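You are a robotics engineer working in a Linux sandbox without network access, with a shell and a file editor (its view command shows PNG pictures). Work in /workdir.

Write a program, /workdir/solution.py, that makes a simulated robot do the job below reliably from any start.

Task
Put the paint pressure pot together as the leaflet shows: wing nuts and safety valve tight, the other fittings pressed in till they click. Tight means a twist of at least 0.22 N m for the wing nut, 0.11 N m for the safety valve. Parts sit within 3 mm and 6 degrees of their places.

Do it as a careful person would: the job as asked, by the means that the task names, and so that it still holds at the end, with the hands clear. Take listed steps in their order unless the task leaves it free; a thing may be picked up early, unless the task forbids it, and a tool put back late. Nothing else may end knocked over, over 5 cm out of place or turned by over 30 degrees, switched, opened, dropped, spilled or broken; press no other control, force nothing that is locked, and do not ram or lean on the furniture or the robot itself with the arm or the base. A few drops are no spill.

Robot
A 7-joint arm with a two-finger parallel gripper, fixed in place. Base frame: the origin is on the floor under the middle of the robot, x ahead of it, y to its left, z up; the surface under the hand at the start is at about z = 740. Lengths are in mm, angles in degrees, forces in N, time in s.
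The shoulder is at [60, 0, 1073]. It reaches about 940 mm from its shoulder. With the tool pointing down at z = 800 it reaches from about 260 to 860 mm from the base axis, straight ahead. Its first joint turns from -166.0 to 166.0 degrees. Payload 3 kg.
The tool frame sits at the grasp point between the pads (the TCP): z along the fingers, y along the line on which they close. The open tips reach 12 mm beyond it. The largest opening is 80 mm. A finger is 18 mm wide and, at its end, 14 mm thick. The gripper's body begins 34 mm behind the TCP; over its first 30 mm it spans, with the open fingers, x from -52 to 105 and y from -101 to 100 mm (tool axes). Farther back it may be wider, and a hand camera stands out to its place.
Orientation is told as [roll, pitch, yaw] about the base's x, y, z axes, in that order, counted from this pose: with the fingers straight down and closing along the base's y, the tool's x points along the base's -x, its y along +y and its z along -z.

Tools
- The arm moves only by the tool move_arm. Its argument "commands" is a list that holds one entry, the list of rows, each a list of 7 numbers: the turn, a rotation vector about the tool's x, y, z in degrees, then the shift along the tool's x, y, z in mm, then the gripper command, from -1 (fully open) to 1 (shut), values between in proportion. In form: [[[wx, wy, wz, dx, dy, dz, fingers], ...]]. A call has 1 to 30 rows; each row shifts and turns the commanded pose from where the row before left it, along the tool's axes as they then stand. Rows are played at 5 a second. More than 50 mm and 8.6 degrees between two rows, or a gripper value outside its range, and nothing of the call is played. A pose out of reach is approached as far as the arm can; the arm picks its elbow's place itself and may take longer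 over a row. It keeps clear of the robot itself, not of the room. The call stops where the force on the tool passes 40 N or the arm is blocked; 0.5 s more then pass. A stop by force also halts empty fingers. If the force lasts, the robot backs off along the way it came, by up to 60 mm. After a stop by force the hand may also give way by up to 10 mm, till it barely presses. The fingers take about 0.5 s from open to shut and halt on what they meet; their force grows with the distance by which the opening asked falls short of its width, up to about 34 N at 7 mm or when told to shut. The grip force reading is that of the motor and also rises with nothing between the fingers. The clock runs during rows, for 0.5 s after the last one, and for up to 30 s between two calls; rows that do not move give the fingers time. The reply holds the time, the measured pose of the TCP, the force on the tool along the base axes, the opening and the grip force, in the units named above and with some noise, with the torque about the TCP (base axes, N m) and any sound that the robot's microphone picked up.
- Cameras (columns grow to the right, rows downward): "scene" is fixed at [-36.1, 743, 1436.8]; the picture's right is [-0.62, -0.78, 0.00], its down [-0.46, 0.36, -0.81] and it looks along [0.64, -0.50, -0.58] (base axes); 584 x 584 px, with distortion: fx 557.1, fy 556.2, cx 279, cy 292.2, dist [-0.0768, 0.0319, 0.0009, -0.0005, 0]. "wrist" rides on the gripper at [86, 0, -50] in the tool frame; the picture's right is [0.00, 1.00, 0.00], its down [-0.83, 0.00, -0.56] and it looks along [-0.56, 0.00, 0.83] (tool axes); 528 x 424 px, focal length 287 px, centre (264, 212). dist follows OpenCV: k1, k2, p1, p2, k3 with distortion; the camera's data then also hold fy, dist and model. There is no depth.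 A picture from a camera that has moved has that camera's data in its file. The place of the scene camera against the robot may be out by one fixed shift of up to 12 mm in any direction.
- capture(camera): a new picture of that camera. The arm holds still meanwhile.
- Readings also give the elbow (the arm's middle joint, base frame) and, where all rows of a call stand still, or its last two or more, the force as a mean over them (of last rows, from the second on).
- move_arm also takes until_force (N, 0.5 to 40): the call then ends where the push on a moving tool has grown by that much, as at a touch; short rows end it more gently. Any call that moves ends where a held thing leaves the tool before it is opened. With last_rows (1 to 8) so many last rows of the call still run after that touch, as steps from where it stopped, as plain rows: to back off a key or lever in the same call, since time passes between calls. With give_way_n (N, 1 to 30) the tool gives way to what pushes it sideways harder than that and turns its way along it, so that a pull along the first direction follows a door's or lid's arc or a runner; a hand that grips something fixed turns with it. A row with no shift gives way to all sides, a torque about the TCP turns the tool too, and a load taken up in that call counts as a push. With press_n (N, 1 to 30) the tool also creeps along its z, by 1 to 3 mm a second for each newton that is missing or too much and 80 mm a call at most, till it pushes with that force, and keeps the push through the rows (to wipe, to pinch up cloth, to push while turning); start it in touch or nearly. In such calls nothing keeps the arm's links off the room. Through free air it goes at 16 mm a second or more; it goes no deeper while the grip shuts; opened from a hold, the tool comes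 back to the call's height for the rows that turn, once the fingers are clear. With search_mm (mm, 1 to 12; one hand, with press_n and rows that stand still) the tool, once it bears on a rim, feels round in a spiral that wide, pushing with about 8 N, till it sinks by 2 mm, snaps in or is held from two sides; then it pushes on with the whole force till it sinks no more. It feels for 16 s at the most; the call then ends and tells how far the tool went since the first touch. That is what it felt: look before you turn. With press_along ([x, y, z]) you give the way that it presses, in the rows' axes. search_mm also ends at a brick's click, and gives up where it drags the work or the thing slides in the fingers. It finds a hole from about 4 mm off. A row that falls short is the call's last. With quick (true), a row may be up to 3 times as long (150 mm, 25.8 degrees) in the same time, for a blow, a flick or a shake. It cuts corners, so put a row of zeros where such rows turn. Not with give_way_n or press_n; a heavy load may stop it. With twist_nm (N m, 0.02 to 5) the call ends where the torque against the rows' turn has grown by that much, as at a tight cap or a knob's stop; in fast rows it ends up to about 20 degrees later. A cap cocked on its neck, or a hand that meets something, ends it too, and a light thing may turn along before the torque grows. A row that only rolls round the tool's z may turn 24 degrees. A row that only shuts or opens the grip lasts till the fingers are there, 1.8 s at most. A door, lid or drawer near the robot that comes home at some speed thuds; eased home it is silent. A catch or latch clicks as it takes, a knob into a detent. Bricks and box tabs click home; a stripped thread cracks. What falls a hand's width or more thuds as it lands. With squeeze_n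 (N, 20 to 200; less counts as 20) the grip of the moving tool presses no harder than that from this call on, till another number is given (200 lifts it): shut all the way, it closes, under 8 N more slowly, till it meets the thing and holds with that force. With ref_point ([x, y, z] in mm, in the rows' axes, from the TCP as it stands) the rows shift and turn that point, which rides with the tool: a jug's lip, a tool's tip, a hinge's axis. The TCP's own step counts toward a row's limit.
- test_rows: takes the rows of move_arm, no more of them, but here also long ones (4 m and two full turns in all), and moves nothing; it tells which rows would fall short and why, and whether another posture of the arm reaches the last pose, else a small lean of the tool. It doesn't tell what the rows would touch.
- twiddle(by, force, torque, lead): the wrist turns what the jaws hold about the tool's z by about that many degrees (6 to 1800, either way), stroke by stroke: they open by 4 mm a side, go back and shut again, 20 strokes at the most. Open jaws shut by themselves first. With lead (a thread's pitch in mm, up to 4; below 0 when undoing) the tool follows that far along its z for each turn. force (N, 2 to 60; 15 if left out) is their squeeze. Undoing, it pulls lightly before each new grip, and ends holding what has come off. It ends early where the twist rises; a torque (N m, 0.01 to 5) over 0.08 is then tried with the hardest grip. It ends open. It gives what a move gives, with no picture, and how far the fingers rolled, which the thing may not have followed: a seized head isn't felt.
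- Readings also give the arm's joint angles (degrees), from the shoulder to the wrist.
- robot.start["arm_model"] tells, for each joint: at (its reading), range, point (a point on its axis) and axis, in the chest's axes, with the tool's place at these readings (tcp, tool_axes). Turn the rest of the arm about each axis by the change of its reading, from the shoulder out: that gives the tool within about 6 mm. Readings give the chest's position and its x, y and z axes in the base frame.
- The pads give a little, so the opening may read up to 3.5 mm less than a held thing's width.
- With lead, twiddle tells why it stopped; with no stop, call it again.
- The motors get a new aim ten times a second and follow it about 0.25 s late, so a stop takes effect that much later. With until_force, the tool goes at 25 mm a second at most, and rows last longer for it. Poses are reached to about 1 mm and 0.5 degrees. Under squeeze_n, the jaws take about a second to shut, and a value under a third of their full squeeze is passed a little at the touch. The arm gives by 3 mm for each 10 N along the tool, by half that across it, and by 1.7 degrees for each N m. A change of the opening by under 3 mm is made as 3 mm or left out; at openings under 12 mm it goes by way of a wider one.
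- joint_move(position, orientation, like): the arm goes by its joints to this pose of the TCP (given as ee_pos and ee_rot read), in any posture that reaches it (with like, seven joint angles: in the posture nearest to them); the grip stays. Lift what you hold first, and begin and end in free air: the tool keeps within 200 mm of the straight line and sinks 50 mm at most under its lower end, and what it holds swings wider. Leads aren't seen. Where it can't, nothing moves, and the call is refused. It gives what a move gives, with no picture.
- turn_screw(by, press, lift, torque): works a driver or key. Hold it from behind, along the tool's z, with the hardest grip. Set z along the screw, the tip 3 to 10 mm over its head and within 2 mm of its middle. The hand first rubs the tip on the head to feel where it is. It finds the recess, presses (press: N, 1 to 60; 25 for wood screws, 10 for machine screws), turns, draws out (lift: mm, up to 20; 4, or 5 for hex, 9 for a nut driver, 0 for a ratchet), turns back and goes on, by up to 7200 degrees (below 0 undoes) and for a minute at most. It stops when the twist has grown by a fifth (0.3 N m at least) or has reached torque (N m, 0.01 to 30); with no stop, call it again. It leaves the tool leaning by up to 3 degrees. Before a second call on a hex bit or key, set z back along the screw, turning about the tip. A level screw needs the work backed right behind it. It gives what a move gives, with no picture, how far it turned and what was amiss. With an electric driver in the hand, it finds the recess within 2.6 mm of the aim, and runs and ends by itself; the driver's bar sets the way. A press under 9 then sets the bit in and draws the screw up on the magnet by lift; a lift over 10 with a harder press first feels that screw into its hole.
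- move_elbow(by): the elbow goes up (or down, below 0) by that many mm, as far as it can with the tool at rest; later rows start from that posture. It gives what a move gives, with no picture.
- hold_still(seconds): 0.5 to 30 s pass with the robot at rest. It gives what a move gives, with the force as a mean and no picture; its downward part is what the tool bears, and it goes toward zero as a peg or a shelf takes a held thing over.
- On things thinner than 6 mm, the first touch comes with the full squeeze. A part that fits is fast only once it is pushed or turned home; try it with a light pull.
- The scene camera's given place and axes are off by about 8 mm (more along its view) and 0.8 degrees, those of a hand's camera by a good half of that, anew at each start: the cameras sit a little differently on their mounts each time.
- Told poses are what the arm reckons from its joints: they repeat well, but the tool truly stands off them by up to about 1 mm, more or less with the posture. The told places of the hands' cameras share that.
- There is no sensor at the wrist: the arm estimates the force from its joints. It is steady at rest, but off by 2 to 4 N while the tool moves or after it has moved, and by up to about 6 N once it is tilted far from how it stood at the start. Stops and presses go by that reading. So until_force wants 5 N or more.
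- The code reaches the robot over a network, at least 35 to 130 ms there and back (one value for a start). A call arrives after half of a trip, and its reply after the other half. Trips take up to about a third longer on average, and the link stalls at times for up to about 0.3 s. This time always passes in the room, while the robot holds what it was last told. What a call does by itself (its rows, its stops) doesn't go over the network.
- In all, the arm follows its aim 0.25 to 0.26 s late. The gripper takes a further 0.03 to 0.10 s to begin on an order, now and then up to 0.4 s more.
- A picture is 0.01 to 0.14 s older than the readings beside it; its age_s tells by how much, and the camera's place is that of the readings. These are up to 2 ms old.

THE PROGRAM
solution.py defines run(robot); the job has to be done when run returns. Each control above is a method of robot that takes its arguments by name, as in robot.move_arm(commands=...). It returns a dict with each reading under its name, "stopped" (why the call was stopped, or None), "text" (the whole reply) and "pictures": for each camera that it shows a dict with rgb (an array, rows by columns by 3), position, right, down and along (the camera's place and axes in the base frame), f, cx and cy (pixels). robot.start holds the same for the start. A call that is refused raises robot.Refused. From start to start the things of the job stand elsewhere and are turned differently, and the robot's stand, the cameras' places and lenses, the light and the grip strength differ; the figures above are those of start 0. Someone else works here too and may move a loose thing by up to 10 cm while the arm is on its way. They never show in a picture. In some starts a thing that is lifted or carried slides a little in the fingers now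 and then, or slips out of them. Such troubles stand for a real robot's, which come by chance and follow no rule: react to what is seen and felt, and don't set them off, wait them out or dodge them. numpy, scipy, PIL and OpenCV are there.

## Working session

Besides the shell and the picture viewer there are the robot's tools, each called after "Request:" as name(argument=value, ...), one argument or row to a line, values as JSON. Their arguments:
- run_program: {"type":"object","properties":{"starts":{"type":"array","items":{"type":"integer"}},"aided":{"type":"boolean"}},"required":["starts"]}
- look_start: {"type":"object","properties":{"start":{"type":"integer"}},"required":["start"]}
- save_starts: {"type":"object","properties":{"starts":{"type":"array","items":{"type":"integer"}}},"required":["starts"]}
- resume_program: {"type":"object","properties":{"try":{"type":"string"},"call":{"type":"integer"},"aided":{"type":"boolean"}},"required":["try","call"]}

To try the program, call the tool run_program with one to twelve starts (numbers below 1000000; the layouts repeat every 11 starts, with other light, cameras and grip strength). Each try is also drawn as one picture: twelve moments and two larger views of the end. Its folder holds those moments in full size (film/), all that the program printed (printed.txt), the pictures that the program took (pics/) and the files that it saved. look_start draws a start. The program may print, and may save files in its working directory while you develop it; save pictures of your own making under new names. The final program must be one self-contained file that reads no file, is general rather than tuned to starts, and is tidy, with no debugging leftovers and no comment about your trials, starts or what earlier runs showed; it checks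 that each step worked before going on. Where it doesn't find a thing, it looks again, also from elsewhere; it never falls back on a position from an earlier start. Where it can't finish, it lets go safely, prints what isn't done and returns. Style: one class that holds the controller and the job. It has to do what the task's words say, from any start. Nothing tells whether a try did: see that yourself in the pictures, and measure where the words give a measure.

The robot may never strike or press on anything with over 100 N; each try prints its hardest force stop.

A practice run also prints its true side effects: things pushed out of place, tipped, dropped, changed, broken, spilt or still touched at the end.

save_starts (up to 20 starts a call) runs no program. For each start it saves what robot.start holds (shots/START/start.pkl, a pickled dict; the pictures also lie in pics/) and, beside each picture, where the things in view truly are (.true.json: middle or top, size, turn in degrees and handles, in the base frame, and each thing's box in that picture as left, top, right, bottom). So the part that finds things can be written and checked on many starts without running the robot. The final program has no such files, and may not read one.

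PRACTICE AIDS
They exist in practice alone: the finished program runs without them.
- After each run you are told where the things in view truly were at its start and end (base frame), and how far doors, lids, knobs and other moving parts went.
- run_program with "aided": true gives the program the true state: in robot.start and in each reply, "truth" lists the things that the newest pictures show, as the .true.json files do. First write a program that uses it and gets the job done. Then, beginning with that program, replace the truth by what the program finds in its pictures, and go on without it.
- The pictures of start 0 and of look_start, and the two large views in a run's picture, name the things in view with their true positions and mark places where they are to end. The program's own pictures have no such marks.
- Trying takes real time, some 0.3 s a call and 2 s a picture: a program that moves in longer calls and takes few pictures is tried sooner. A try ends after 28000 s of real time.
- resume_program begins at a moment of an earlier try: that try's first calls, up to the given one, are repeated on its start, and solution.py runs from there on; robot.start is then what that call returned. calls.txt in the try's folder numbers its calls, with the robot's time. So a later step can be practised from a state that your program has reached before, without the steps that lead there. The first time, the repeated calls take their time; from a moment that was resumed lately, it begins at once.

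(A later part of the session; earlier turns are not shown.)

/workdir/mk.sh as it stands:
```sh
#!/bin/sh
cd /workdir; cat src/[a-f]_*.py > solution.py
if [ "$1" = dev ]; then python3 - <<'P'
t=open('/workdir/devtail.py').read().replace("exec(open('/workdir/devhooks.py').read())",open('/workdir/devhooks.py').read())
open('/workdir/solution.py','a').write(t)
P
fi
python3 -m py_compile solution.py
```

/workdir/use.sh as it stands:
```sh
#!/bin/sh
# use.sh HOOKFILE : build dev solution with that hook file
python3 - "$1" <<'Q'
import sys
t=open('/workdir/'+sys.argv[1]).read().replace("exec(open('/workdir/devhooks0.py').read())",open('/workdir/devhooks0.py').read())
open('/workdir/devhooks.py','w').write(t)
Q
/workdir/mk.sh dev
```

```bash
cd /workdir && cat src/e_see*
```

```text
    # ------------------------------------------------------------ seeing

    def look(self):
        view = make_view(self.robot.capture(camera="wrist")["pictures"]["wrist"])
        view.tool = view.told @ inverse(self.camera)
        view.pose = view.told @ self.mount
        view.screens = [(fingers(round(self.opening) - 1), view.tool), (PALM[:1], view.tool)]
        return view

    def overhead(self, point, height, twist=0.0):
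        return self.drawn_in(self.pose_of(np.array([*point[:2], height, 0, 0, 0, twist])))

    def find_board(self):
        """Finds the board in the room, moving the hand aside and looking with its camera too if need be."""
        for azimuth in (0, 60, -30, 30, None):
            for camera in ("scene", "wrist"):
                board = find_bench(make_view(self.robot.capture(camera=camera)["pictures"][camera]), self.shoulder)
                if board is not None:
                    return board
            if azimuth is not None:
                self.move(self.overhead(place(frame(*self.shoulder, azimuth), (480, 0, 0)), 1180))
        raise RuntimeError("the board doesn't show")

    def calibrate(self):
        """Looks at the pot with the wrist turned all round, which shows how the camera sits on the hand."""
        board = self.find_board()
        self.move(self.overhead(board[:3, 3], self.tool[2, 3]), self.overhead(board[:3, 3], 1090))
        view = self.look()
        board = slide(view, BENCH, board, grid(80, 5), slack=3)[1]
        board = fit([view], BENCH, board, (9, 9, 9, 1, 1, 3), spans=(10, 8, 5, 3, 2))
        board, shape, views, poses = levelled(raised_to(board, BOARD_HEIGHT)), SHAPES["pot"], [], []
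        for aside, height, twist in ((0, 1030, -90), (-110, 1010, 0), (110, 1010, 0), (0, 1030, 90), (0, 1030, 180),
                                     (0, 960, 180), (0, 960, 0)):
            self.move(self.overhead(place(board, (0, aside, 0)), height, twist))
            views.append(self.look())
            pose = slide(views[-1], shape, board, grid(36, 2), slack=3)[1]
            poses.append(fit(views[-1:], shape, pose, (9, 9, 9, 1, 1, 3), spans=(10, 8, 5, 3, 2, 2)))
        mount, pot = fit_mount(views, shape, poses)
        if credit(views, shape, pot, ()) < 0.35:
            raise RuntimeError("the pot doesn't show clearly")
        self.mount, self.board, self.pot.pose = mount, pot, pot

    def loose(self):
        return [part for part in self.parts if not part.placed and part is not self.held]

    def unclaimed(self, part, pose):
        """Whether a part may be at this pose: no other is known to be there, and it wasn't sought there in vain."""
        spots = [place(other.pose, middle_of(other.kind)) for other in self.parts
                 if other is not part and other.pose is not None]
        spots += [spot for kind, spot in self.bare_spots if kind == part.kind]
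        return all(norm(place(pose, middle_of(part.kind)) - spot) > 15 for spot in spots)

    def hunt(self, part, views, centre, reach):
        """The likeliest poses of a part in the views, best first. Only nuts are thought to lie at the first look."""
        kind, others, matches = part.kind, self.bodies(part), []
        views = [without(view, others) for view in views]
        if kind in BRASS and self.surveys:
            matches += best_of(brass_matches(views, kind, others), 8)
        for lying in (False, True) if kind == "nut" or kind in LYING and self.surveys else (False,):
            if kind != "tube":
                rough = resting_matches(views, kind, resting_poses(kind, lying), self.board, centre, reach, others)
                matches += best_of(rough, 4 + int(reach / (30 if lying else 100)))
        found = [refine(views, kind, pose, others) for _, pose in matches]
        return best_of((score, pose) for score, pose in found if self.unclaimed(part, pose))

    def refit(self, part, views, pose, doubt):
        others = self.bodies(part)
        pose = fit(views, SHAPES[part.kind], pose, doubt, others)
        return credit(views, SHAPES[part.kind], pose, others), pose

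    def survey(self):
        """Passes along the board, each time in another way, and finds all the loose parts anew."""
        x, yaw, height = ((-170, 0, 1000), (-60, 90, 1030), (-170, 0, 1000), (40, -60, 1030))[self.surveys % 4]
        views, found = [], {}
        for y in (-390, -130, 130, 390):
            self.travel(self.drawn_in(raised_to(self.board @ pointing(x, y, 0, yaw), height)))
            views.append(self.look())
        for part in self.loose():
            part.pose = None
        self.board = fit(views, BOARD, self.board, (2, 2, 0.01, 0.01, 0.01, 1), self.bodies()[1:])
        for part in self.loose():
            if part.kind in HOLDERS:
                score, pose = self.refit(part, views, self.board @ frame(*HOLDERS[part.kind]), (3, 3, 1, 1, 1, 3))
                part.pose = pose if score > 0.38 and self.unclaimed(part, pose) else None
        for part in sorted(self.loose(), key=lambda part: part.kind == "nut"):
            if part.pose is None:
                if part.kind not in found:
                    found[part.kind] = self.hunt(part, views, self.board[:3, 3], 600)
                part.pose = next((pose for score, pose in found[part.kind]
                                  if score > 0.38 and self.unclaimed(part, pose)), None)
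        self.surveys += 1

    def locate(self, part):
        """Looks at a part from where the hand is. Tells whether it is there."""
        views, centre = [self.look()], place(part.pose, middle_of(part.kind))
        found = [self.refit(part, views, part.pose, (3, 3, 1, 2, 2, 5))]
        if part.kind not in HOLDERS or found[0][0] < 0.55:
            found += self.hunt(part, views, centre, 20)
        score, part.pose = best_of(found)[0]
        if score < 0.4:
            part.pose, part.last_seen = None, centre
            self.bare_spots = [*self.bare_spots[-5:], (part.kind, centre)]
        return part.pose is not None

    def look_for(self, part):
        """Looks for a part that has gone: from three sides round the place where it was last, then all over."""
        if part.last_seen is not None:
            centre, part.last_seen, views = part.last_seen, None, []
            for twist in (0, 90, -90):
                self.travel(self.drawn_in(self.overhead(centre, 1010, twist) @ frame(x=40)))
                views.append(self.look())
            part.pose = next((pose for score, pose in self.hunt(part, views, centre, 170) if score > 0.38), None)
        if part.pose is None:
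            self.survey()
        if part.pose is None:
            self.bare_spots = self.bare_spots[1:]
            raise RuntimeError(f"the {part.kind} doesn't show anywhere")

    def look_at_hold(self, view):
        """Measures how the held part sits in the fingers; between the pads it can slide and swivel."""
        shape, others, thought = SHAPES[self.held.kind], self.bodies(), view.tool @ self.hold
        doubt = (3, 1, 0.3, 1, 3, 1) if self.held.wall else (2, 1, 1, 0.3, 3, 1)
        shifts = np.vstack([grid(14, 1.5)[:, (0, 2, 1)] + (0, y, 0) for y in (-1, 0, 1)]) @ view.tool[:3, :3].T
        tries = [slide(view, shape, turned(thought, angle * view.tool[:3, 1], view.tool[:3, 3]), shifts, others, gap=3)
                 for angle in range(-30, 31, 5)]
        starts = [thought, *(pose for _, pose in best_of(tries, 3))]
        poses = [fit([view], shape, pose, doubt, others, axes=view.tool) for pose in starts]
        scores = [support(view, shape, pose, others)[0] - 0.04 * (index > 0) for index, pose in enumerate(poses)]
        if max(scores) < 0.25:
            raise RuntimeError(f"the {self.held.kind} doesn't show in the fingers")
        self.hold = inverse(view.tool) @ fit([view], shape, poses[np.argmax(scores)], doubt, others, (2, 1.5, 1.5),
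                                             view.tool)
        return max(scores)

    def look_at_pot(self, view):
        """Follows the pot, with all that is on it, if it has shifted. The lid has a little play on its studs."""
        lid, fitted = self.part("lid"), [self.pot, *(part for part in self.parts if part.placed)]
        on_studs = [self.pot, *(part for part in fitted if part.kind == "nut")]
        groups = ((lid, fitted, 1), (self.pot, on_studs, 0.4)) if lid.placed else ((self.pot, fitted, 1),)
        for base, riders, doubt in groups:
            others = self.bodies(base) + self.load(view.tool)
            pose = fit([view], SHAPES[base.kind], base.pose, (doubt, doubt, 0.01, 0.01, 0.01, doubt ** 3), others)
            score, visible = support(view, SHAPES[base.kind], pose, others)
            if score > 0.4 and visible > 0.1:
                shift = pose @ inverse(base.pose)
                for thing in riders:
                    thing.pose = shift @ thing.pose

    def part(self, kind):
        return self.pot if kind == "pot" else next(part for part in self.parts if part.kind == kind)
```

```bash
cd /workdir && cat src/f_job*
```

```text
    # ------------------------------------------------------------ taking parts

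    def seat_of(self, part):
        return self.part(part.on).pose @ frame(*part.seat)

    def plan_seat(self, part, hold):
        """The tool's pose at which a part, held like that, is let go on its seat; None if there is none."""
        seat = shifted(self.seat_of(part), UP * part.stop)
        tools = [seat @ frame(yaw=yaw) @ inverse(hold) for yaw in range(0, 360, 360 if part.kind == "lid" else 10)]
        tools = [tool for tool in tools
                 if self.in_reach(tool) and self.in_reach(shifted(tool, UP * (part.entry - part.stop + 12)))]
        tools.sort(key=lambda tool: abs(self.posture(tool)[6] - 45))
        slack, opening = UP * (3.5 if part.wall else 1), part.width + 0.4 * part.spare
        return next((tool for margin in (7, 4, 2, 0.5) for tool in tools
                     if self.has_room(shifted(tool, slack), opening, margin, part)), None)

    def upright_grips(self, part):
        """Ways to take a standing part, as (cost, tool pose, opening, what is done with it next)."""
        pose = levelled(part.pose) if tilt(part.pose) < 6 else part.pose
        for yaw, lean, side in product(range(0, 360, 180 if part.kind == "nut" else 15), range(-24, 25, 4), (1, -1)):
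            if side > 0 or part.wall:
                tool = pose @ frame(yaw=yaw) @ pointing(0, side * part.wall, part.grip, 0, lean)
                yield 2 * abs(lean), tool, part.width + part.spare, "fit"

    def lying_grips(self, part):
        """Ways to take a part that lies on its side.

        A nut is best pinched by the tips of its wings, with these towards the camera, and then stood up. A fitting
        taken with the hand leaning over its top can be fitted in that grip. Else the part is laid down elsewhere.
        """
        nut, skin = part.kind == "nut", place(part.pose, skin_of(SHAPES[part.kind]))
        for along in (17, 14, 9, 4) if nut else (part.grip, part.grip + 4, *np.arange(part.grip - 8, 8, -20)):
            point = place(part.pose, (0, 0, along))
            under = ground_under(self.board, [point, place(part.pose, (0, 0, 3))])
            ground = max([skin[:, 2].min() - 3, *under[under < point[2]]])
            for turn, lean in product(range(-180, 180, 10), (0, 15, -15, 30, -30, 40, 45, 50)[:5 if nut else 8]):
                low = ground + 0.5 + FINGERTIP * np.cos(np.radians(lean)) + 10 * np.sin(np.radians(abs(lean)))
                tool = pointing(*point[:2], low if nut else max(low, point[2]),
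                                heading(part.pose[:3, 2]) + turn + 180 * nut, lean)
                local = place(inverse(tool), skin)
                width = 2 * np.abs(local[np.abs(local[:, 0]) < 16, 1]).max(initial=0)
                skew = min(abs(wrapped(turn, 180)), 0.5 * abs(wrapped(turn - 90, 180)))
                then, cost = "lay", 90 if skew <= 10 else 140
                if nut and along > 12 and abs(turn) <= 10 and tilt(part.pose) + lean < 100:
                    then, cost = "stand", 40
                elif not nut and along >= part.grip and abs(turn) <= 10 and tilt(part.pose) - lean < 52:
                    then, cost = "fit", tilt(part.pose) - lean
                cost += 0.4 * skew + 0.3 * abs(lean) + (-along if nut else 0.3 * abs(along - part.grip))
                for extra, spare, rise in ((0, 12 if nut else 20, 0), (6, 7 if nut else 10, 0), (9, 12, 3)):
                    if width + spare < 80:
                        yield cost + extra, shifted(tool, UP * rise), width + spare, then

    def plan_grip(self, part):
        """The best way to take a part that leaves the hand room; its cost is infinite if there is none."""
        options, twist = [], self.posture(self.tool)[6]
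        for cost, tool, width, then in self.upright_grips(part) if standing(part) else self.lying_grips(part):
            cost += 0.02 * (abs(self.posture(tool)[6] - twist) + abs(self.posture(tool)[6] - 45))
            options += [Record(cost=cost + extra, tool=tool, width=width, then=then, margin=margin)
                        for extra, margin in ((0, 6), (6, 3), (14, 1.5))]
        for grip in sorted(options, key=lambda grip: grip.cost):
            ways = ((grip.tool, grip.width), (grip.tool, part.width), (grip.tool @ frame(z=-25), grip.width))
            if (self.in_reach(grip.tool) and all(self.has_room(*way, grip.margin, part) for way in ways)
                    and (grip.then != "fit" or self.plan_seat(part, inverse(grip.tool) @ part.pose) is not None)):
                return grip
        return Record(cost=np.inf, tool=None)

    def choose(self, part):
        """Of like parts, this step gets the one that is easiest to take."""
        likes = [other for other in self.loose() if other.kind == part.kind and other.pose is not None]
        if len(likes) > 1:
            easiest = min(likes, key=lambda other: self.plan_grip(other).cost)
            part.pose, easiest.pose = easiest.pose, part.pose

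    def approach(self, part):
        """Brings the hand over a part until a last look finds it where it was thought to be. Gives the grip."""
        for _ in range(8):
            if part.pose is None:
                self.look_for(part)
            self.choose(part)
            planned = self.plan_grip(part)
            if planned.tool is None:
                self.travel(self.overhead(part.pose[:3, 3], part.pose[2, 3] + part.grip + 110))
            else:
                self.width = planned.width
                self.travel(self.drawn_in(shifted(planned.tool, UP * (100 if is_large(part.kind) else 60))))
            if self.locate(part):
                grip = self.plan_grip(part)
                if grip.tool is None:
                    raise RuntimeError(f"the hand can't get at the {part.kind}")
                if (planned.tool is not None and apart(planned.tool, grip.tool) < 12
                        and norm(turn_of(inverse(planned.tool) @ grip.tool)) < 35):
                    return grip
        raise RuntimeError(f"the {part.kind} is never where it seemed to be")

    def pick(self, part, grip):
        """Grips a part and lifts it. For one that lies low, the fingertips go right down onto the ground."""
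        self.width = grip.width
        self.move(grip.tool @ frame(z=-40))
        self.settle(grip.tool @ frame(z=-18), pace=15)
        if not self.creep(grip.tool) and apart(self.tool, grip.tool) > 2.5:
            raise RuntimeError(f"the fingers met something beside the {part.kind}")
        if touches([(fingers(round(grip.width)), grip.tool)], self.bodies(part), 1.5):
            self.creep(shifted(grip.tool, -UP * 4), pace=1, force=5)
        self.set_fingers(part.shut)
        if abs(self.opening - part.width) > 3 if grip.then == "fit" else self.opening < 5:
            self.set_fingers(grip.width)
            raise RuntimeError(f"the fingers missed the {part.kind}")
        self.held, self.hold = part, inverse(self.tool) @ part.pose
        if grip.then == "fit":
            self.hold = turned(self.hold, swing(self.hold[:3, 2], self.hold[:3, 2] * (1, 0, 1)), (0, 0, 0))
            self.hold[1, 3] = np.sign(self.hold[1, 3]) * part.wall
        if not self.creep(shifted(self.tool, UP * 20), pace=5, force=18):
            self.let_go(0.4)
            raise RuntimeError(f"the {part.kind} doesn't come free")
        self.leave_edge()

    def leave_edge(self):
        """Carries what is held away from the table's front edge before it is lifted high."""
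        here = place(inverse(self.board), self.tool[:3, 3])
        inward = shifted(self.tool, self.board[:3, 0] * (-75 - here[0]))
        for goal in (shifted(inward, UP * rise) for rise in range(0, 90, 10) if here[0] < -90):
            if self.in_reach(goal) and self.clear(goal):
                return self.travel(goal)

    def free_spot(self, tools):
        """A clear place on the board for the hand to go through these poses, given as from the origin."""
        spots = [self.board @ frame(x, y) for x in range(-180, 121, 15) for y in range(-420, 421, 15)]
        spots.sort(key=lambda spot: apart(spot, self.tool) + 2 * apart(spot, self.board @ frame(-110, 240)))
        for spot in spots:
            if not touches([(ELBOW_ROOM, spot)], self.bodies(), 2):
                for twist in (105, 75, 135, 45, 0, -60):
                    turned_spot = frame(*spot[:3, 3], self.azimuth(spot) + twist)
                    poses = [turned_spot @ tool for tool in tools]
                    if (self.in_reach(turned_spot @ pointing(z=80))
                            and all(self.in_reach(pose) and self.has_room(pose, 60, 3) for pose in poses)
                            and not touches(self.load(shifted(poses[0], UP * 6)), self.bodies(), 5)):
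                        return turned_spot
        raise RuntimeError("there is no free place on the board")

    def let_go(self, share):
        """Frees the held part, by that share of the fingers' spare room."""
        part, self.held = self.held, None
        part.pose = self.tool @ self.hold
        self.set_fingers(self.opening + share * part.spare)

    def put_down(self):
        """Sets the held part down on a free place, so that it is easy to take again; its top end is not left low."""
        part = self.held
        hanging = self.tool @ self.hold
        way = -self.tool[:3, 0] if tilt(hanging) < 45 else hanging[:3, 2] * (-1 if part.kind == "nut" else 1)
        righting = swing(hanging[:3, 2], UP) * np.clip(tilt(hanging) - 98, 0, 24) / max(tilt(hanging), 1)
        tool = frame(yaw=-heading(way)) @ turned(shifted(self.tool, -self.tool[:3, 3]), righting)
        skin = np.vstack([place(self.hold, skin_of(SHAPES[part.kind])), skin_of(fingers(round(self.opening)))])
        tool = shifted(tool, -UP * place(tool, skin)[:, 2].min())
        again = pointing(*place(tool @ self.hold, (0, 0, part.grip))[:2], max(tool[2, 3], 16) + 3,
                         lean=45 if tilt(hanging) > 45 and part.kind != "nut" else 0)
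        tool = self.free_spot([shifted(tool, 3 * UP), again]) @ tool
        self.travel(shifted(tool, UP * 30))
        self.creep(shifted(tool, -UP * 3), pace=1.5, force=6)
        self.let_go(0.8)
        self.move(shifted(self.tool, UP * 40))

    def set_aside(self):
        """Empties the hand: a part goes back to where it stood if it can, else onto a free place."""
        part = self.held
        if part.kind != "nut" and standing(part):
            home = Record(**{**vars(part), "on": part.kind, "seat": (0, 0, 0)})
            with suppress(RuntimeError):
                self.bring(home)
                self.lower(home)
                self.let_go(0.8)
            self.back_off()
        if self.held:
            self.put_down()

    def stand_up(self, nut):
        """Leans the hand over and drags the nut's foot on the board, so that it swivels upright between the pads."""
        pivot = place(self.hold, (0, 0, 15)) * (1, 0, 1)
        arc = [pointing(17.2 * np.sin(angle) - 8.4, 0, 17.2 * np.cos(angle) - 0.8, lean=50) @ frame(*-pivot)
               for angle in np.linspace(np.radians(-10) - np.arcsin(self.hold[2, 2]), np.radians(36), 5)]
        spot = self.free_spot([raised_to(pose, max(pose[2, 3], 16.5)) for pose in (arc[0], arc[-1])])
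        arc = [spot @ pose for pose in arc]
        self.travel(shifted(spot @ pointing(), arc[0][:3, 3] - spot[:3, 3] + UP * 60))
        self.move(shifted(arc[0], UP * 40))
        self.settle(shifted(arc[0], UP * 8), pace=15)
        self.creep(shifted(arc[0], -UP * 5), pace=1.2, force=5)
        self.play([shifted(pose, self.tool[:3, 3] - arc[0][:3, 3])
                   for start, end in zip(arc, arc[1:]) for pose in self.line(start, end, 1.5)])
        self.let_go(1)
        nut.pose = spot @ frame(10, yaw=90)
        self.move(shifted(self.tool, UP * 50), self.overhead(spot[:3, 3], spot[2, 3] + 80, self.posture(self.tool)[6]))

    def fetch(self, part):
        """Takes a part up in a grip in which it can be fitted."""
        for _ in range(6):
            grip = self.approach(part)
            self.pick(part, grip)
            if grip.then == "fit":
                return
            if grip.then == "stand" and self.opening > 36:
                self.stand_up(part)
            else:
                self.put_down()
        raise RuntimeError(f"the {part.kind} won't stand up")

    # ------------------------------------------------------------ fitting them

    def aimed(self, part, height):
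        """The tool's pose, near its present one, that holds the part in line with its seat, that far above it."""
        seat, now = self.seat_of(part) @ frame(z=height), self.tool @ self.hold
        if part.kind == "lid":
            return seat @ inverse(self.hold)
        return shifted(turned(self.tool, swing(now[:3, 2], seat[:3, 2]), now[:3, 3]), seat[:3, 3] - now[:3, 3])

    def above_seat(self, part):
        return place(inverse(self.seat_of(part)), (self.tool @ self.hold)[:3, 3])[2]

    def line_up(self, part, height):
        """Brings the held part in line with its seat by sight, and looks again after a large correction."""
        for _ in range(3):
            view = self.look()
            self.look_at_hold(view)
            self.look_at_pot(view)
            self.settle(self.aimed(part, height), pace=5)
            if norm((self.tool @ self.hold - view.tool @ self.hold)[:2, 3]) < 2.5:
                return

    def bring(self, part):
        """Carries the held part to just over its seat."""
        self.look_at_hold(self.look())
        tool = self.plan_seat(part, self.hold)
        if tool is None:
            raise RuntimeError(f"the {part.kind} can't be fitted as it is held")
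        self.travel(shifted(tool, UP * (part.entry - part.stop + 12)))
        self.line_up(part, part.entry + 4)

    def push(self, rows, **options):
        """Lets the arm press straight down, however the hand leans."""
        self.play([self.tool] * rows, press_along=(-UP @ self.tool[:3, :3]).tolist(), **options)

    def lower(self, part):
        """Lowers the held part till it is home, feeling for the hole if it comes to rest on the rim."""
        for radius in (3, 5, None):
            if self.above_seat(part) > part.entry:
                self.creep(self.aimed(part, part.stop if part.entry < 50 else part.entry - 12), pace=2, force=7)
            if part.stop + 8 < self.above_seat(part) < part.entry - 5:
                if self.creep(shifted(self.tool, UP * (part.stop + 6 - self.above_seat(part))), pace=5):
                    if part.kind == "liner":
                        self.line_up(part, 3)
                        self.line_up(part, part.stop)
                    else:
                        self.creep(shifted(self.tool, UP * (part.stop - self.above_seat(part))), pace=2)
            if self.above_seat(part) < part.stop + 3.5:
                return
            if radius is None or part.wall:
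                raise RuntimeError(f"the {part.kind} doesn't go in")
            self.push(3, press_n=5, search_mm=radius)

    def press_home(self, part):
        """Presses a push fit in till it clicks, or till it stands a light pull."""
        for force in (21, 28):
            self.push(10, press_n=force)
            self.play([shifted(self.tool, UP * 0.5 * force)] * 2)
            if self.clicked or not self.creep(shifted(self.tool, UP * 7), pace=1.2, force=7):
                return
        raise RuntimeError(f"the {part.kind} doesn't click")

    def insert(self, part):
        self.bring(part)
        self.clicked = False
        self.lower(part)
        if part.kind in PUSH_FITS:
            self.press_home(part)
        self.let_go(0.4)
        part.placed, part.turned = True, 0.0
        part.pose = self.seat_of(part) if part.kind == "lid" else raised_to(part.pose, self.seat_of(part)[2, 3])

    def feel_twist(self, screw, rest):
        """Turns on by small steps till the twist is enough. Gives the twist that goes when the fingers open."""
        for _ in range(7):
            self.roll(2.5)
            torque = self.reply["wrist_torque"][2]
            if torque - rest > 1.4 * screw.enough:
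                break
        self.set_fingers(screw.open)
        return torque - self.reply["wrist_torque"][2]

    def tighten(self, part):
        """Screws a nut or the valve down, stroke by stroke, till the wrist feels that it is tight. Tells whether it is.

        The valve is gripped. The jaws only fork a nut's hub and push its wings, which allows the hand to lean.
        """
        screw, seat = SCREWS[part.kind], self.seat_of(part)
        base = (seat[:3, 3] + raised_to(part.pose, seat[2, 3])[:3, 3]) / 2
        outward = heading(base - self.shoulder)
        middle = next(posture for posture in (np.array([*base + UP * screw.height, *-lean * frame(yaw=outward)[:3, 1], 45])
                                              for lean in range(30)) if self.in_reach(self.pose_of(posture)))

        def pose_at(twist):
            return self.pose_of(np.append(middle[:6], twist))

        face = heading(part.pose[:3, 0]) + screw.phase - outward
        if apart(self.tool, pose_at(0)) > 15:
            self.width = screw.open
            self.travel(shifted(pose_at(face + screw.period * ((185 - face) // screw.period)), UP * 30))
        self.set_fingers(screw.open)
        self.settle(pose_at(self.posture(self.tool)[6]), pace=8)
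        for _ in range(24):
            first = face + screw.period * ((185 - face) // screw.period)
            self.roll(self.posture(self.tool)[6] - first)
            rest, self.width = self.reply["wrist_torque"][2], screw.shut
            left = screw.travel - part.turned
            pace = 23 if left > 420 else 11 if left > 60 else 5
            self.roll(min(first + 78, 28 * pace), pace, twist_nm=screw.stop)
            loaded = self.reply["stopped"] or self.reply["wrist_torque"][2] - rest > screw.enough
            torque = self.feel_twist(screw, rest) if loaded else 0.0
            twist, self.width = self.posture(self.tool)[6], screw.open
            face = min(first, twist + screw.lag)
            part.turned += first - face
            part.pose = frame(*base, face + outward - screw.phase)
            if torque > screw.enough:
                return True
            if loaded:
                self.settle(pose_at(twist))
        return False

    def sight(self, part):
        """Where a fitted part shows, as told from its seat; None if it doesn't show clearly."""
        view = self.look()
        self.look_at_pot(view)
        yaws = {"nut": (0, -15, 15), "valve": (0, -20, 20)}.get(part.kind, (0,))
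        starts = [shifted(part.pose @ frame(yaw=yaw), shift) for yaw in yaws for shift in grid(2, 2)[::2]]
        doubt = (2, 2, 1, 0.5, 0.5, 1) if part.kind == "liner" else (2, 2, 2, 1, 1, 5)
        score, pose = best_of(self.refit(part, [view], start, doubt) for start in starts)[0]
        return inverse(self.seat_of(part)) @ pose if score > 0.4 else None

    def inspect(self, part, felt_home):
        """Lifts the hand off a fitted part and looks whether it sits right, from a second side if in doubt.

        A click, or tightness after the full run of the thread, counts for more than an unclear picture.
        """
        self.move(self.drawn_in(shifted(self.tool, UP * 55)), pace=20)
        off = self.sight(part)
        if off is None or not sits_right(part.kind, off):
            twist = self.posture(self.tool)[6]
            self.travel(self.overhead(part.pose[:3, 3], self.tool[2, 3] + 10, twist + (90 if twist < 45 else -90)))
            off = self.sight(part)
        if off is not None and sits_right(part.kind, off):
            part.pose = raised_to(levelled(self.seat_of(part) @ off), self.seat_of(part)[2, 3])
        elif not felt_home:
            part.placed = off is not None and part.kind in SCREWS
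            part.pose = None if off is None else self.seat_of(part) @ off
            raise RuntimeError(f"the {part.kind} doesn't sit right")

    # ------------------------------------------------------------ the job

    def assemble(self, part):
        if not part.placed:
            if self.held is not part:
                self.fetch(part)
            self.insert(part)
        if part.kind in SCREWS:
            tight = self.tighten(part)
            self.inspect(part, tight and part.turned > 0.8 * SCREWS[part.kind].travel)
            if not tight:
                raise RuntimeError(f"the {part.kind} doesn't get tight")
        else:
            self.inspect(part, part.kind in PUSH_FITS and self.clicked)
        part.done = True

    def back_off(self):
        """Gets the hand off whatever it may be touching."""
        if not self.held and self.reply["gripper_force"] > 5:
            self.set_fingers(self.opening + 12)
        self.creep(self.drawn_in(shifted(self.tool, UP * 40)), pace=5, force=15)

    def persist(self, step, *arguments):
        """Tries a step till it works. Every other new try starts afresh, with an empty hand or a new survey."""
        for attempt in range(7):
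            try:
                if attempt:
                    self.back_off()
                if attempt in (2, 4, 6) and self.board is not None:
                    self.set_aside() if self.held else self.survey()
                return step(*arguments)
            except (RuntimeError, self.robot.Refused) as trouble:
                print(f"Trouble: {trouble}")
        raise RuntimeError("a step failed again and again")

    def withdraw(self):
        """Leaves the hand empty and well clear of the work."""
        if self.held:
            self.set_aside()
        self.move(self.drawn_in(raised_to(self.tool, max(self.tool[2, 3], 1060))))

    def run(self):
        with suppress(RuntimeError):
            self.persist(self.calibrate)
            self.persist(self.survey)
            for part in self.parts:
                self.persist(self.assemble, part)
        with suppress(RuntimeError):
            self.persist(self.withdraw)
        left = [part.kind for part in self.parts if not part.done]
        print(f"Not done: {', '.join(left)}." if left else "The pot is put together.")


def run(robot):
    PotAssembly(robot).run()
```

```bash
cd /workdir && cat devtail.py devhooks0.py devhooks_fall.py ed.py sum.sh lg.sh show.sh; ls runs | tail -20
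```

```text
# ======== DEV TAIL
import pickle, time, os, traceback
np.set_printoptions(precision=1, suppress=True, linewidth=200)
SKIP = ('text', 'time_s', 'ee_pos', 'ee_rot', 'ft_force', 'wrist_torque', 'opening', 'gripper_force', 'joint angles', 'elbow',
        "joints allow a turn about the tool's z of", 'chest position', 'chest axes', 'pictures', 'truth', 'mean force', 'stops so far')
NAMES = dict(pot='pressure pot', liner='pot liner', gasket='lid gasket', lid='pot lid', nut='wing nut', valve='safety valve',
             tube='pickup tube', gauge='pressure gauge', regulator='air regulator', knob='regulator knob')
def desc(T):
    return 'None' if T is None else '%s t%.1f y%.1f' % (T[:3, 3], tilt(T), heading(T[:3, 0]))
class Spy:
    def __init__(s, robot): s.r = robot; s.start = robot.start; s.Refused = robot.Refused; s.n = 0; s.truth = []; s.log = open('moves.txt', 'w')
    def __getattr__(s, name):
        def call(**k):
            s.n += 1
            l = getattr(s.r, name)(**k); s.last = l
            if l.get('truth') is not None: s.truth = l['truth']
            if 'ee_pos' in l:
                print(s.n, name[:4], len(k['commands'][0]) if 'commands' in k else '', {a: b for a, b in k.items() if a != 'commands'} or '', 't', l['time_s'], l['ee_pos'], l['ee_rot'], 'F', l['ft_force'], 'T', l['wrist_torque'], 'op', l['opening'], l['gripper_force'],
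                      np.round(l['joint angles']).astype(int).tolist(), {a: str(b)[:90] for a, b in l.items() if a not in SKIP and b is not None} or '', file=s.log, flush=True)
            else: print(s.n, name, str(l.get('text'))[:150].replace('\n', ' ') if name != 'capture' else '', file=s.log, flush=True)
            return l
        return call
class Dev(PotAssembly):
    depth = 0
    def say(s, *a):
        print('[%d]' % s.robot.n, *a, flush=True); print('#', *a, file=s.robot.log, flush=True)
    def look(s, *a, **k):
        v = super().look(*a, **k); l = s.robot.last
        pickle.dump(dict(l['pictures']['wrist'], pose=(v.tool[:3, 3], v.tool[:3, :3]), opening=s.opening, truth=l.get('truth'), mount=s.mount, board=s.board,
                         things=[(t.kind, t.pose) for t in [s.pot, *s.parts]], held=s.held and s.held.kind, hold=s.hold), open('v%04d.pkl' % s.robot.n, 'wb'))
        return v
    def err(s, kind, T):
        if T is None: return ''
        P = skin_of(SHAPES[kind]); c = place(T, (P.min(0) + P.max(0)) / 2)
        L = [t for t in s.robot.truth if t['name'] == NAMES[kind]]
        if not L: return ''
        t = min(L, key=lambda t: norm(t['centre'] - c))
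        return 'ERR %s (true t%s y%s)' % (c - t['centre'], t['tilt'], t['yaw'])
    def save(s, tag):
        pickle.dump({k: v for k, v in s.__dict__.items() if k != 'robot'}, open('state%04d.pkl' % s.robot.n, 'wb')); s.say('STATE', tag, 't', s.reply['time_s'], 'cpu %.0f' % time.process_time())
exec(open('/workdir/devhooks.py').read())
def run(robot):
    spy = Spy(robot)
    if 'arm_model' in robot.start and robot.start['time_s'] < 0.2: job = Dev(spy)
    else:
        f = open('/workdir/resume.txt').read().strip()
        job = Dev.__new__(Dev); job.__dict__.update(pickle.load(open(f, 'rb'))); job.robot = spy; spy.n = int(f[-8:-4])
    try: job.dev_run()
    except Exception: print(traceback.format_exc()[-900:])
import builtins
LOG = open('log.txt', 'w')
def say(s, *a, loud=False):
    line = ' '.join(str(x) for x in ('[%d]' % s.robot.n, *a))
    print(line, file=LOG, flush=True); print('#', line, file=s.robot.log, flush=True)
    if loud: print(line, flush=True)
Dev.say = say
def trace(name, after):
    base = getattr(PotAssembly, name)
    def f(s, *a, **k):
        try: r = base(s, *a, **k)
        except RuntimeError as e:
            if not getattr(e, 'told', 0): s.say('TROUBLE in', name, e); e.told = 1
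            raise
        s.say(name, *after(s, r, *a)); return r
    setattr(Dev, name, f)
def rel(s, part, T): return (inverse(s.seat_of(part)) @ T)
trace('calibrate', lambda s, r: (desc(s.pot.pose), s.err('pot', s.pot.pose), 'mount', s.mount[:3, 3], turn_of(s.mount).round(2).tolist()))
trace('survey', lambda s, r, *a: ['%s %s;' % (p.kind, None if p.pose is None else (place(inverse(s.board), p.pose[:3, 3]).round().tolist(), round(tilt(p.pose)))) for p in s.parts if not p.placed])
trace('refit', lambda s, r, p, *a: (p.kind, '%.2f' % r[0], desc(r[1])))
trace('hunt', lambda s, r, p, *a: (p.kind, np.round([x[0] for x in r[:6]], 2).tolist()))
trace('locate', lambda s, r, p: (p.kind, r, desc(p.pose), s.err(p.kind, p.pose)))
trace('plan_grip', lambda s, r, p: (p.kind, '%.0f' % r.cost, r.tool is not None and (s.posture(r.tool), round(r.width), r.then, r.margin)))
trace('look_for', lambda s, r, p: (p.kind, desc(p.pose), s.err(p.kind, p.pose)))
trace('pick', lambda s, r, p, g: (p.kind, 'op', s.opening, 'hold', s.hold[:3, 3], s.hold[:3, 2].round(2).tolist()))
trace('look_at_hold', lambda s, r, v: ('%.2f' % r, s.hold[:3, 3], swing(-UP, s.hold[:3, 2]), s.err(s.held.kind, v.tool @ s.hold)))
trace('look_at_pot', lambda s, r, v: (desc(s.pot.pose), s.err('pot', s.pot.pose)))
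trace('stand_up', lambda s, r, p: (desc(p.pose),))
trace('put_down', lambda s, r: ())
trace('bring', lambda s, r, p: (desc(rel(s, p, s.tool @ s.hold)),))
trace('lower', lambda s, r, p: (desc(rel(s, p, s.tool @ s.hold)), s.reply['ft_force']))
trace('press_home', lambda s, r, p: (desc(rel(s, p, s.tool @ s.hold)), s.reply['ft_force']))
trace('tighten', lambda s, r, p, *a: (p.kind, desc(p.pose), 'tight %s turned %.0f' % (r, p.turned)))
trace('feel_twist', lambda s, r, *a: ('%.2f' % r,))
trace('sight', lambda s, r, p: (p.kind, desc(r), s.err(p.kind, None if r is None else s.seat_of(p) @ r)))
trace('inspect', lambda s, r, p, *a: (p.kind,))
trace('set_aside', lambda s, r: ())
_assemble = PotAssembly.assemble
def assemble(s, p):
    if p.done: return
    _assemble(s, p); s.save(p.kind)
Dev.assemble = assemble
def dev_run(s):
    if s.board is not None: s.calibrate = lambda: None; s.survey_ = True
    s.run()
Dev.dev_run = dev_run
def persist(s, step, *a):
    if s.__dict__.pop('calibrate', None): return
    if s.__dict__.pop('survey_', None): return
    PotAssembly.persist(s, step, *a)
    if step.__name__ == 'f' and not a and s.surveys == 1 and not any(p.placed for p in s.parts): s.save('survey')
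Dev.persist = persist
exec(open('/workdir/devhooks0.py').read())
DROPS = {'valve': 1, 'tube': 1, 'gauge': 1, 'regulator': 1, 'knob': 1}
_bring = Dev.bring
def bring(s, p):
    if DROPS.get(p.kind) and p.on != p.kind:
        DROPS[p.kind] -= 1; rng = np.random.default_rng(s.robot.n + int(time.time()))
        goal = turned(shifted(s.tool, UP * rng.uniform(40, 90)), np.append(rng.normal(0, 9, 2), 0))
        s.move(s.drawn_in(goal)); s.say('DROP', p.kind, desc(s.tool))
        s.robot.move_arm(commands=[[[0, 0, 0, 0, 0, 0, -1 if p.spare > 0 else 1]] * 3]); s.set_fingers(p.shut)
    return _bring(s, p)
Dev.bring = bring
_asm = Dev.assemble
def assemble2(s, p):
    if p.kind == 'nut':
        if not p.done: s.fake = getattr(s, 'fake', []) + [(SHAPES['nut'], s.seat_of(p))]
        return
    _asm(s, p)
Dev.assemble = assemble2
_room = PotAssembly.has_room
Dev.has_room = lambda s, pose, width, margin, *a: _room(s, pose, width, margin, *a) and not touches(s.hand(pose, width, margin), getattr(s, 'fake', []), margin)
def sub(f, a, b):
    s=open(f).read(); assert s.count(a)==1,(f,a,s.count(a))
    open(f,'w').write(s.replace(a,b))
def between(f, a, b, new):
    s=open(f).read(); i=s.index(a); j=s.index(b,i) if b else len(s)
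    open(f,'w').write(s[:i]+new+s[j:])
G='/workdir/src/a_geo.py'; V='/workdir/src/c_vision.py'; B='/workdir/src/b_parts.py'; D='/workdir/src/d_arm.py'; E='/workdir/src/e_see.py'; F='/workdir/src/f_job.py'
#!/bin/sh
for r in "$@"; do echo "== $r $(grep STATE $r/log.txt | tail -1)"; grep 'TROUBLE\|put_down\|set_aside\|locate.*False\|survey .*None\|sight.*None' $r/log.txt | grep -v STATE | sed -e 's/ (true.*//' -e 's/  */ /g' | cut -c1-${W:-130} | head -${N:-12}
grep 'feel_twist\|tighten' $r/log.txt | awk '/feel/{printf "%s ",$3} /tighten/{printf "(%s) ",$NF} END{print ""}'
grep '] sight' $r/log.txt | grep -v None | sed -e 's/ ERR.*//' -e 's/^[^ ]* sight //' -e 's/ y.*//' -e 's/  */ /g' -e 's/\[ /[/' | awk '$1!="nut"{printf "%s; ",$0} END{print ""}'; done
#!/bin/sh
# lg.sh RUN a b : compact log
grep -v "${X:-refit\|look_at_pot\|feel_\|inspect}" runs/$1/log.txt | awk -v a=${2:-0} -v b=${3:-99999} '{n=substr($1,2,length($1)-2)+0} n>=a && n<=b' | sed -e 's/array//' -e 's/  */ /g' -e 's/\[ /[/g' -e 's/ ,/,/g' | uniq | cut -c1-${W:-135}
#!/bin/sh
# show.sh RUN [from [to]] : compact moves
awk -v a=${2:-0} -v b=${3:-99999} '{n=$1; if(n=="#"){n=substr($2,2,length($2)-2)}} n+0>=a && n+0<=b' runs/$1/moves.txt | sed -e 's/move //' -e "s/'twist_nm'/tw/" -e "s/'until_force'/uf/" -e 's/\[[-0-9, ]*\] *\({\|$\)/\1/' -e 's/stopped in //' -e "s/'stopped': //" | cut -c1-${W:-185}
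027_start50
027_start51
027_start53
027_start55
027_start56
027_start58
028_start32
028_start41
029_start0
029_start3
029_start6
029_start7
030_start3
030_start32
031_start32
031_start47
032_start59
032_start67
033_start60
033_start62
```

```bash
cd /workdir && cp -r src src_c6 && sed -i "s/^DROPS = .*/DROPS = {'tube': 1, 'gauge': 1, 'regulator': 1, 'knob': 1}/" devhooks_fall.py && ./use.sh devhooks_fall.py && wc -l solution.py && nproc
```

```text
1504 solution.py
2
```

Request:
run_program(
  starts=[68,69],
  aided=true,
)

```text
start 68: the program ran to its end; ended at 598 s after 204 calls; force stops 2, the hardest at 40 N; side effects: none; picture: runs/034_start68/film.png
truly, at the start (base frame, mm): pot liner middle [778.0, -345.0, 813.0], turned -48.0 degrees; lid gasket middle [796.0, -155.0, 766.0], turned -90.0 degrees; pot lid middle [771.0, 285.0, 782.0], turned -90.0 degrees; wing nut middle [547.0, 423.0, 760.0], turned -126.0 degrees; wing nut middle [558.0, 339.0, 760.0], turned 68.0 degrees; wing nut middle [633.0, 383.0, 760.0], turned 101.0 degrees; wing nut middle [536.0, 503.0, 750.0], turned 115.0 degrees; pickup tube middle [606.0, -125.0, 837.0], turned -90.0 degrees; air regulator middle [606.0, -190.0, 789.0], turned -90.0 degrees; regulator knob middle [543.0, 151.0, 763.0], turned 174.0 degrees; pressure gauge middle [573.0, -64.0, 773.0], turned -153.0 degrees; safety valve middle [606.0, -325.0, 785.0], turned -90.0 degrees
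truly, at the end (base frame, mm): pot lid middle [755.0, 46.0, 905.0], turned -90.0 degrees; wing nut middle [549.0, 425.0, 760.0], turned -126.0 degrees; wing nut middle [559.0, 342.0, 760.0], turned 68.0 degrees; wing nut middle [633.0, 381.0, 760.0], turned 101.0 degrees; wing nut middle [536.0, 503.0, 750.0], turned 116.0 degrees; pickup tube middle [736.0, -63.0, 761.0], turned 118.0 degrees; air regulator middle [606.0, -190.0, 789.0], turned -90.0 degrees; regulator knob middle [543.0, 151.0, 763.0], turned 174.0 degrees; pressure gauge middle [573.0, -64.0, 773.0], turned -153.0 degrees; safety valve middle [705.0, 46.0, 919.0], turned -74.0 degrees; pressure pot middle [756.0, 45.0, 831.0], turned -90.0 degrees; paint pot board middle [721.0, 45.0, 776.0], turned -90.0 degrees
Trouble: the tube slipped out of the fingers
Trouble: the arm was stopped: stopped in row 2: the force on the tool passed its limit at 40 N (the readings are from after the stop); the commanded pose is now the measured one
Trouble: the arm fell short
Trouble: the arm fell short
Trouble: the arm was stopped: stopped in row 3: the force on the tool passed its limit at 40 N (the readings are from after the stop); the commanded pose is now the measured one
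Trouble: the arm fell short
Trouble: the arm fell short
Trouble: the arm fell short
Not done: nut, nut, nut, nut, tube, gauge, regulator, knob.

start 69: the program ran to its end; ended at 691 s after 229 calls; force stops 0; side effects: none; picture: runs/034_start69/film.png
truly, at the start (base frame, mm): pot liner middle [783.0, -254.0, 813.0], turned 149.0 degrees; lid gasket middle [746.0, -55.0, 766.0], turned -90.0 degrees; pot lid middle [721.0, 385.0, 782.0], turned -90.0 degrees; wing nut middle [538.0, 501.0, 760.0], turned -105.0 degrees; wing nut middle [595.0, 537.0, 760.0], turned 95.0 degrees; wing nut middle [575.0, 414.0, 760.0], turned 118.0 degrees; wing nut middle [500.0, 251.0, 760.0], turned 16.0 degrees; pickup tube middle [556.0, -25.0, 837.0], turned -90.0 degrees; air regulator middle [556.0, -90.0, 789.0], turned -90.0 degrees; regulator knob middle [565.0, 357.0, 763.0], turned -62.0 degrees; pressure gauge middle [483.0, -171.0, 761.0], turned -109.0 degrees; safety valve middle [556.0, -225.0, 785.0], turned -90.0 degrees
truly, at the end (base frame, mm): pot lid middle [706.0, 145.0, 905.0], turned -91.0 degrees; wing nut middle [539.0, 503.0, 760.0], turned -105.0 degrees; wing nut middle [596.0, 534.0, 760.0], turned 94.0 degrees; wing nut middle [577.0, 412.0, 760.0], turned 118.0 degrees; wing nut middle [502.0, 251.0, 760.0], turned 16.0 degrees; pickup tube middle [624.0, 48.0, 761.0], turned -146.0 degrees; air regulator middle [556.0, -90.0, 789.0], turned -90.0 degrees; regulator knob middle [565.0, 357.0, 763.0], turned -62.0 degrees; pressure gauge middle [483.0, -171.0, 761.0], turned -109.0 degrees; safety valve middle [656.0, 147.0, 919.0], turned -31.0 degrees; pressure pot middle [706.0, 145.0, 831.0], turned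 -90.0 degrees; paint pot board middle [671.0, 145.0, 776.0], turned -90.0 degrees
Trouble: the valve slipped out of the fingers
Trouble: the tube slipped out of the fingers
Trouble: the tube doesn't show anywhere
Trouble: the hand can't get at the tube
Trouble: the hand can't get at the tube
Trouble: the hand can't get at the tube
Trouble: the hand can't get at the tube
Trouble: the hand can't get at the tube
Not done: nut, nut, nut, nut, tube, gauge, regulator, knob.
```

```bash
cd /workdir; ./sum.sh runs/034*; grep -n "DROP" runs/034_start6*/log.txt; ./lg.sh 034_start68 125 | head -70
```

```text
== runs/034_start68 [117] STATE valve t 231.2 cpu 55
[148] survey nut ([-133.0, 334.0, 9.0], 89); nut ([-199.0, 374.0, 8.0], 90); nut ([-208.0, 300.0, 9.0], 92); nut ([-229.0, 452.0, 
[169] survey nut ([-207.0, 300.0, 8.0], 91); nut ([-132.0, 334.0, 11.0], 90); nut None; nut None; tube None; gauge ([-184.0, -109.
[191] survey nut ([-134.0, 334.0, 9.0], 89); nut ([-199.0, 374.0, 8.0], 91); nut ([-208.0, 300.0, 9.0], 93); nut ([-229.0, 452.0, 
0.54 (1100) 
liner [0.3 0.2 -0.1] t0.1; gasket [0.6 0.3 -0.4] t0.1; lid [0.9 0.5 0. ] t0.1; valve [0. -0. -0.3] t0.1; 
== runs/034_start69 [142] STATE valve t 313.5 cpu 86
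[91] TROUBLE in bring the valve slipped out of the fingers
[111] put_down
[172] survey nut ([-121.0, 388.0, 9.0], 91); nut ([-139.0, 260.0, 11.0], 90); nut ([-207.0, 117.0, 9.0], 94); nut ([-156.0, 355.0,
[172] TROUBLE in look_for the tube doesn't show anywhere
[181] survey nut ([-122.0, 388.0, 8.0], 87); nut ([-156.0, 355.0, 8.0], 90); nut ([-207.0, 117.0, 8.0], 89); nut None; tube ([-65.
[195] survey nut ([-155.0, 355.0, 9.0], 88); nut ([-138.0, 262.0, 11.0], 90); nut ([-120.0, 387.0, 4.0], 87); nut ([-206.0, 118.0,
[218] survey nut ([-121.0, 388.0, 10.0], 93); nut ([-139.0, 261.0, 9.0], 87); nut ([-207.0, 117.0, 9.0], 94); nut ([-156.0, 355.0,
0.68 (1087) 
liner [1.6 -0.3 -0.2] t0.1; gasket [0.3 0.2 0. ] t0.2; lid [0.9 0.2 0.1] t0.1; valve [0.2 0.1 -0.7] t0.2; 
runs/034_start68/log.txt:112:[127] DROP tube [ 680.3 -125.1  969.8] t172.8 y-149.9
runs/034_start69/log.txt:129:[153] DROP tube [ 631.   -23.9 1011.6] t171.0 y-165.2
[126] pick tube op 21.1 hold [0.5 0. 150.5] [-0.01, 0.0, -1.0]
[127] DROP tube [680.3 -125.1 969.8] t172.8 y-149.9
[137] hunt tube [0.45, 0.13, 0.12, 0.1]
[137] look_for tube [664.7 -110.6 758.7] t88.1 y123.2 ERR [0.2 -0.8 0.5] (true t87 y118.0)
[137] plan_grip tube 191 (([717.4, -76.1, 767., 14.4, -4.3, 0., 79.8]), 62, 'lay', 3)
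[148] hunt tube [0.26, 0.26, 0.16, 0.11]
[148] hunt gauge [0.75, 0.64, 0.62, 0.6, 0.59, 0.59]
[148] hunt knob [0.74, 0.7, 0.68, 0.46, 0.44, 0.4]
[148] hunt nut [0.59, 0.59, 0.57, 0.54, 0.46, 0.46]
[148] survey nut ([-133.0, 334.0, 9.0], 89); nut ([-199.0, 374.0, 8.0], 90); nut ([-208.0, 300.0, 9.0], 92); nut ([-229.0, 452.0, -3.0]
[156] hunt tube [0.44, 0.44, 0.12, 0.12]
[156] hunt gauge [0.83, 0.82, 0.64, 0.55, 0.55, 0.53]
[156] hunt knob [0.72, 0.72, 0.31, 0.27, 0.27, 0.26]
[156] hunt nut [0.61, 0.61, 0.56, 0.53, 0.53, 0.53]
[156] survey nut ([-207.0, 301.0, 8.0], 89); nut ([-229.0, 452.0, -3.0], 80); nut ([-133.0, 334.0, 7.0], 88); nut ([-198.0, 374.0, 8.0]
[156] look_for tube [664.3 -111.9 758.5] t87.6 y123.5 ERR [-0.5 -1.7 1.1] (true t87 y118.0)
[156] plan_grip tube 190 (([716.7, -77.1, 767., 14.4, -4.2, 0., 80.2]), 62, 'lay', 3)
[159] plan_grip tube 188 (([716.7, -77.1, 767., 14.4, -4.2, 0., 80.2]), 62, 'lay', 3)
[169] hunt tube []
[169] hunt gauge [0.59, 0.58, 0.58, 0.52, 0.47, 0.47]
[169] hunt knob [0.81, 0.71, 0.69, 0.69, 0.64, 0.64]
[169] hunt nut [0.68, 0.67, 0.41, 0.39, 0.34, 0.3]
[169] survey nut ([-207.0, 300.0, 8.0], 91); nut ([-132.0, 334.0, 11.0], 90); nut None; nut None; tube None; gauge ([-184.0, -109.0, 0.
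[178] hunt tube [0.48, 0.16, 0.13, 0.11]
[178] hunt gauge [0.83, 0.83, 0.57, 0.55, 0.51, 0.5]
[178] hunt knob [0.72, 0.71, 0.27, 0.26, 0.26, 0.26]
[178] hunt nut [0.58, 0.58, 0.53, 0.53, 0.53, 0.53]
[178] survey nut ([-207.0, 301.0, 8.0], 88); nut ([-133.0, 334.0, 7.0], 87); nut ([-229.0, 453.0, -3.0], 80); nut ([-198.0, 374.0, 7.0]
[178] look_for tube [664.3 -107.4 751.6] t85.5 y122.0 ERR [0.6 0.8 -2.8] (true t87 y118.0)
[178] plan_grip tube 198 (([717.6, -74.1, 766.9, 14.3, -4.6, 0., 78.4]), 61, 'lay', 1.5)
[181] plan_grip tube 196 (([717.6, -74.1, 766.9, 14.3, -4.6, 0., 78.4]), 61, 'lay', 1.5)
[191] hunt tube [0.2, 0.2, 0.2, 0.17, 0.17, 0.17]
[191] hunt gauge [0.76, 0.6, 0.59, 0.58, 0.57, 0.56]
[191] hunt knob [0.76, 0.74, 0.48, 0.42, 0.41, 0.4]
[191] hunt nut [0.58, 0.57, 0.57, 0.5, 0.44, 0.44]
[191] survey nut ([-134.0, 334.0, 9.0], 89); nut ([-199.0, 374.0, 8.0], 91); nut ([-208.0, 300.0, 9.0], 93); nut ([-229.0, 452.0, -3.0]
[199] hunt tube [0.48, 0.44, 0.12, 0.1]
[199] hunt gauge [0.83, 0.83, 0.64, 0.55, 0.54, 0.51]
[199] hunt knob [0.72, 0.71, 0.28, 0.27, 0.26, 0.26]
[199] hunt nut [0.59, 0.59, 0.56, 0.55, 0.55, 0.55]
[199] survey nut ([-207.0, 301.0, 8.0], 89); nut ([-229.0, 452.0, -3.0], 80); nut ([-133.0, 334.0, 7.0], 88); nut ([-198.0, 374.0, 7.0]
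[199] look_for tube [663.6 -108.6 748.9] t84.1 y122.4 ERR [-0.5 -0.1 -3.2] (true t87 y118.0)
[199] plan_grip tube 190 (([716.6, -75.1, 766.9, 14.3, -4.5, 0., 78.9]), 61, 'lay', 3)
```

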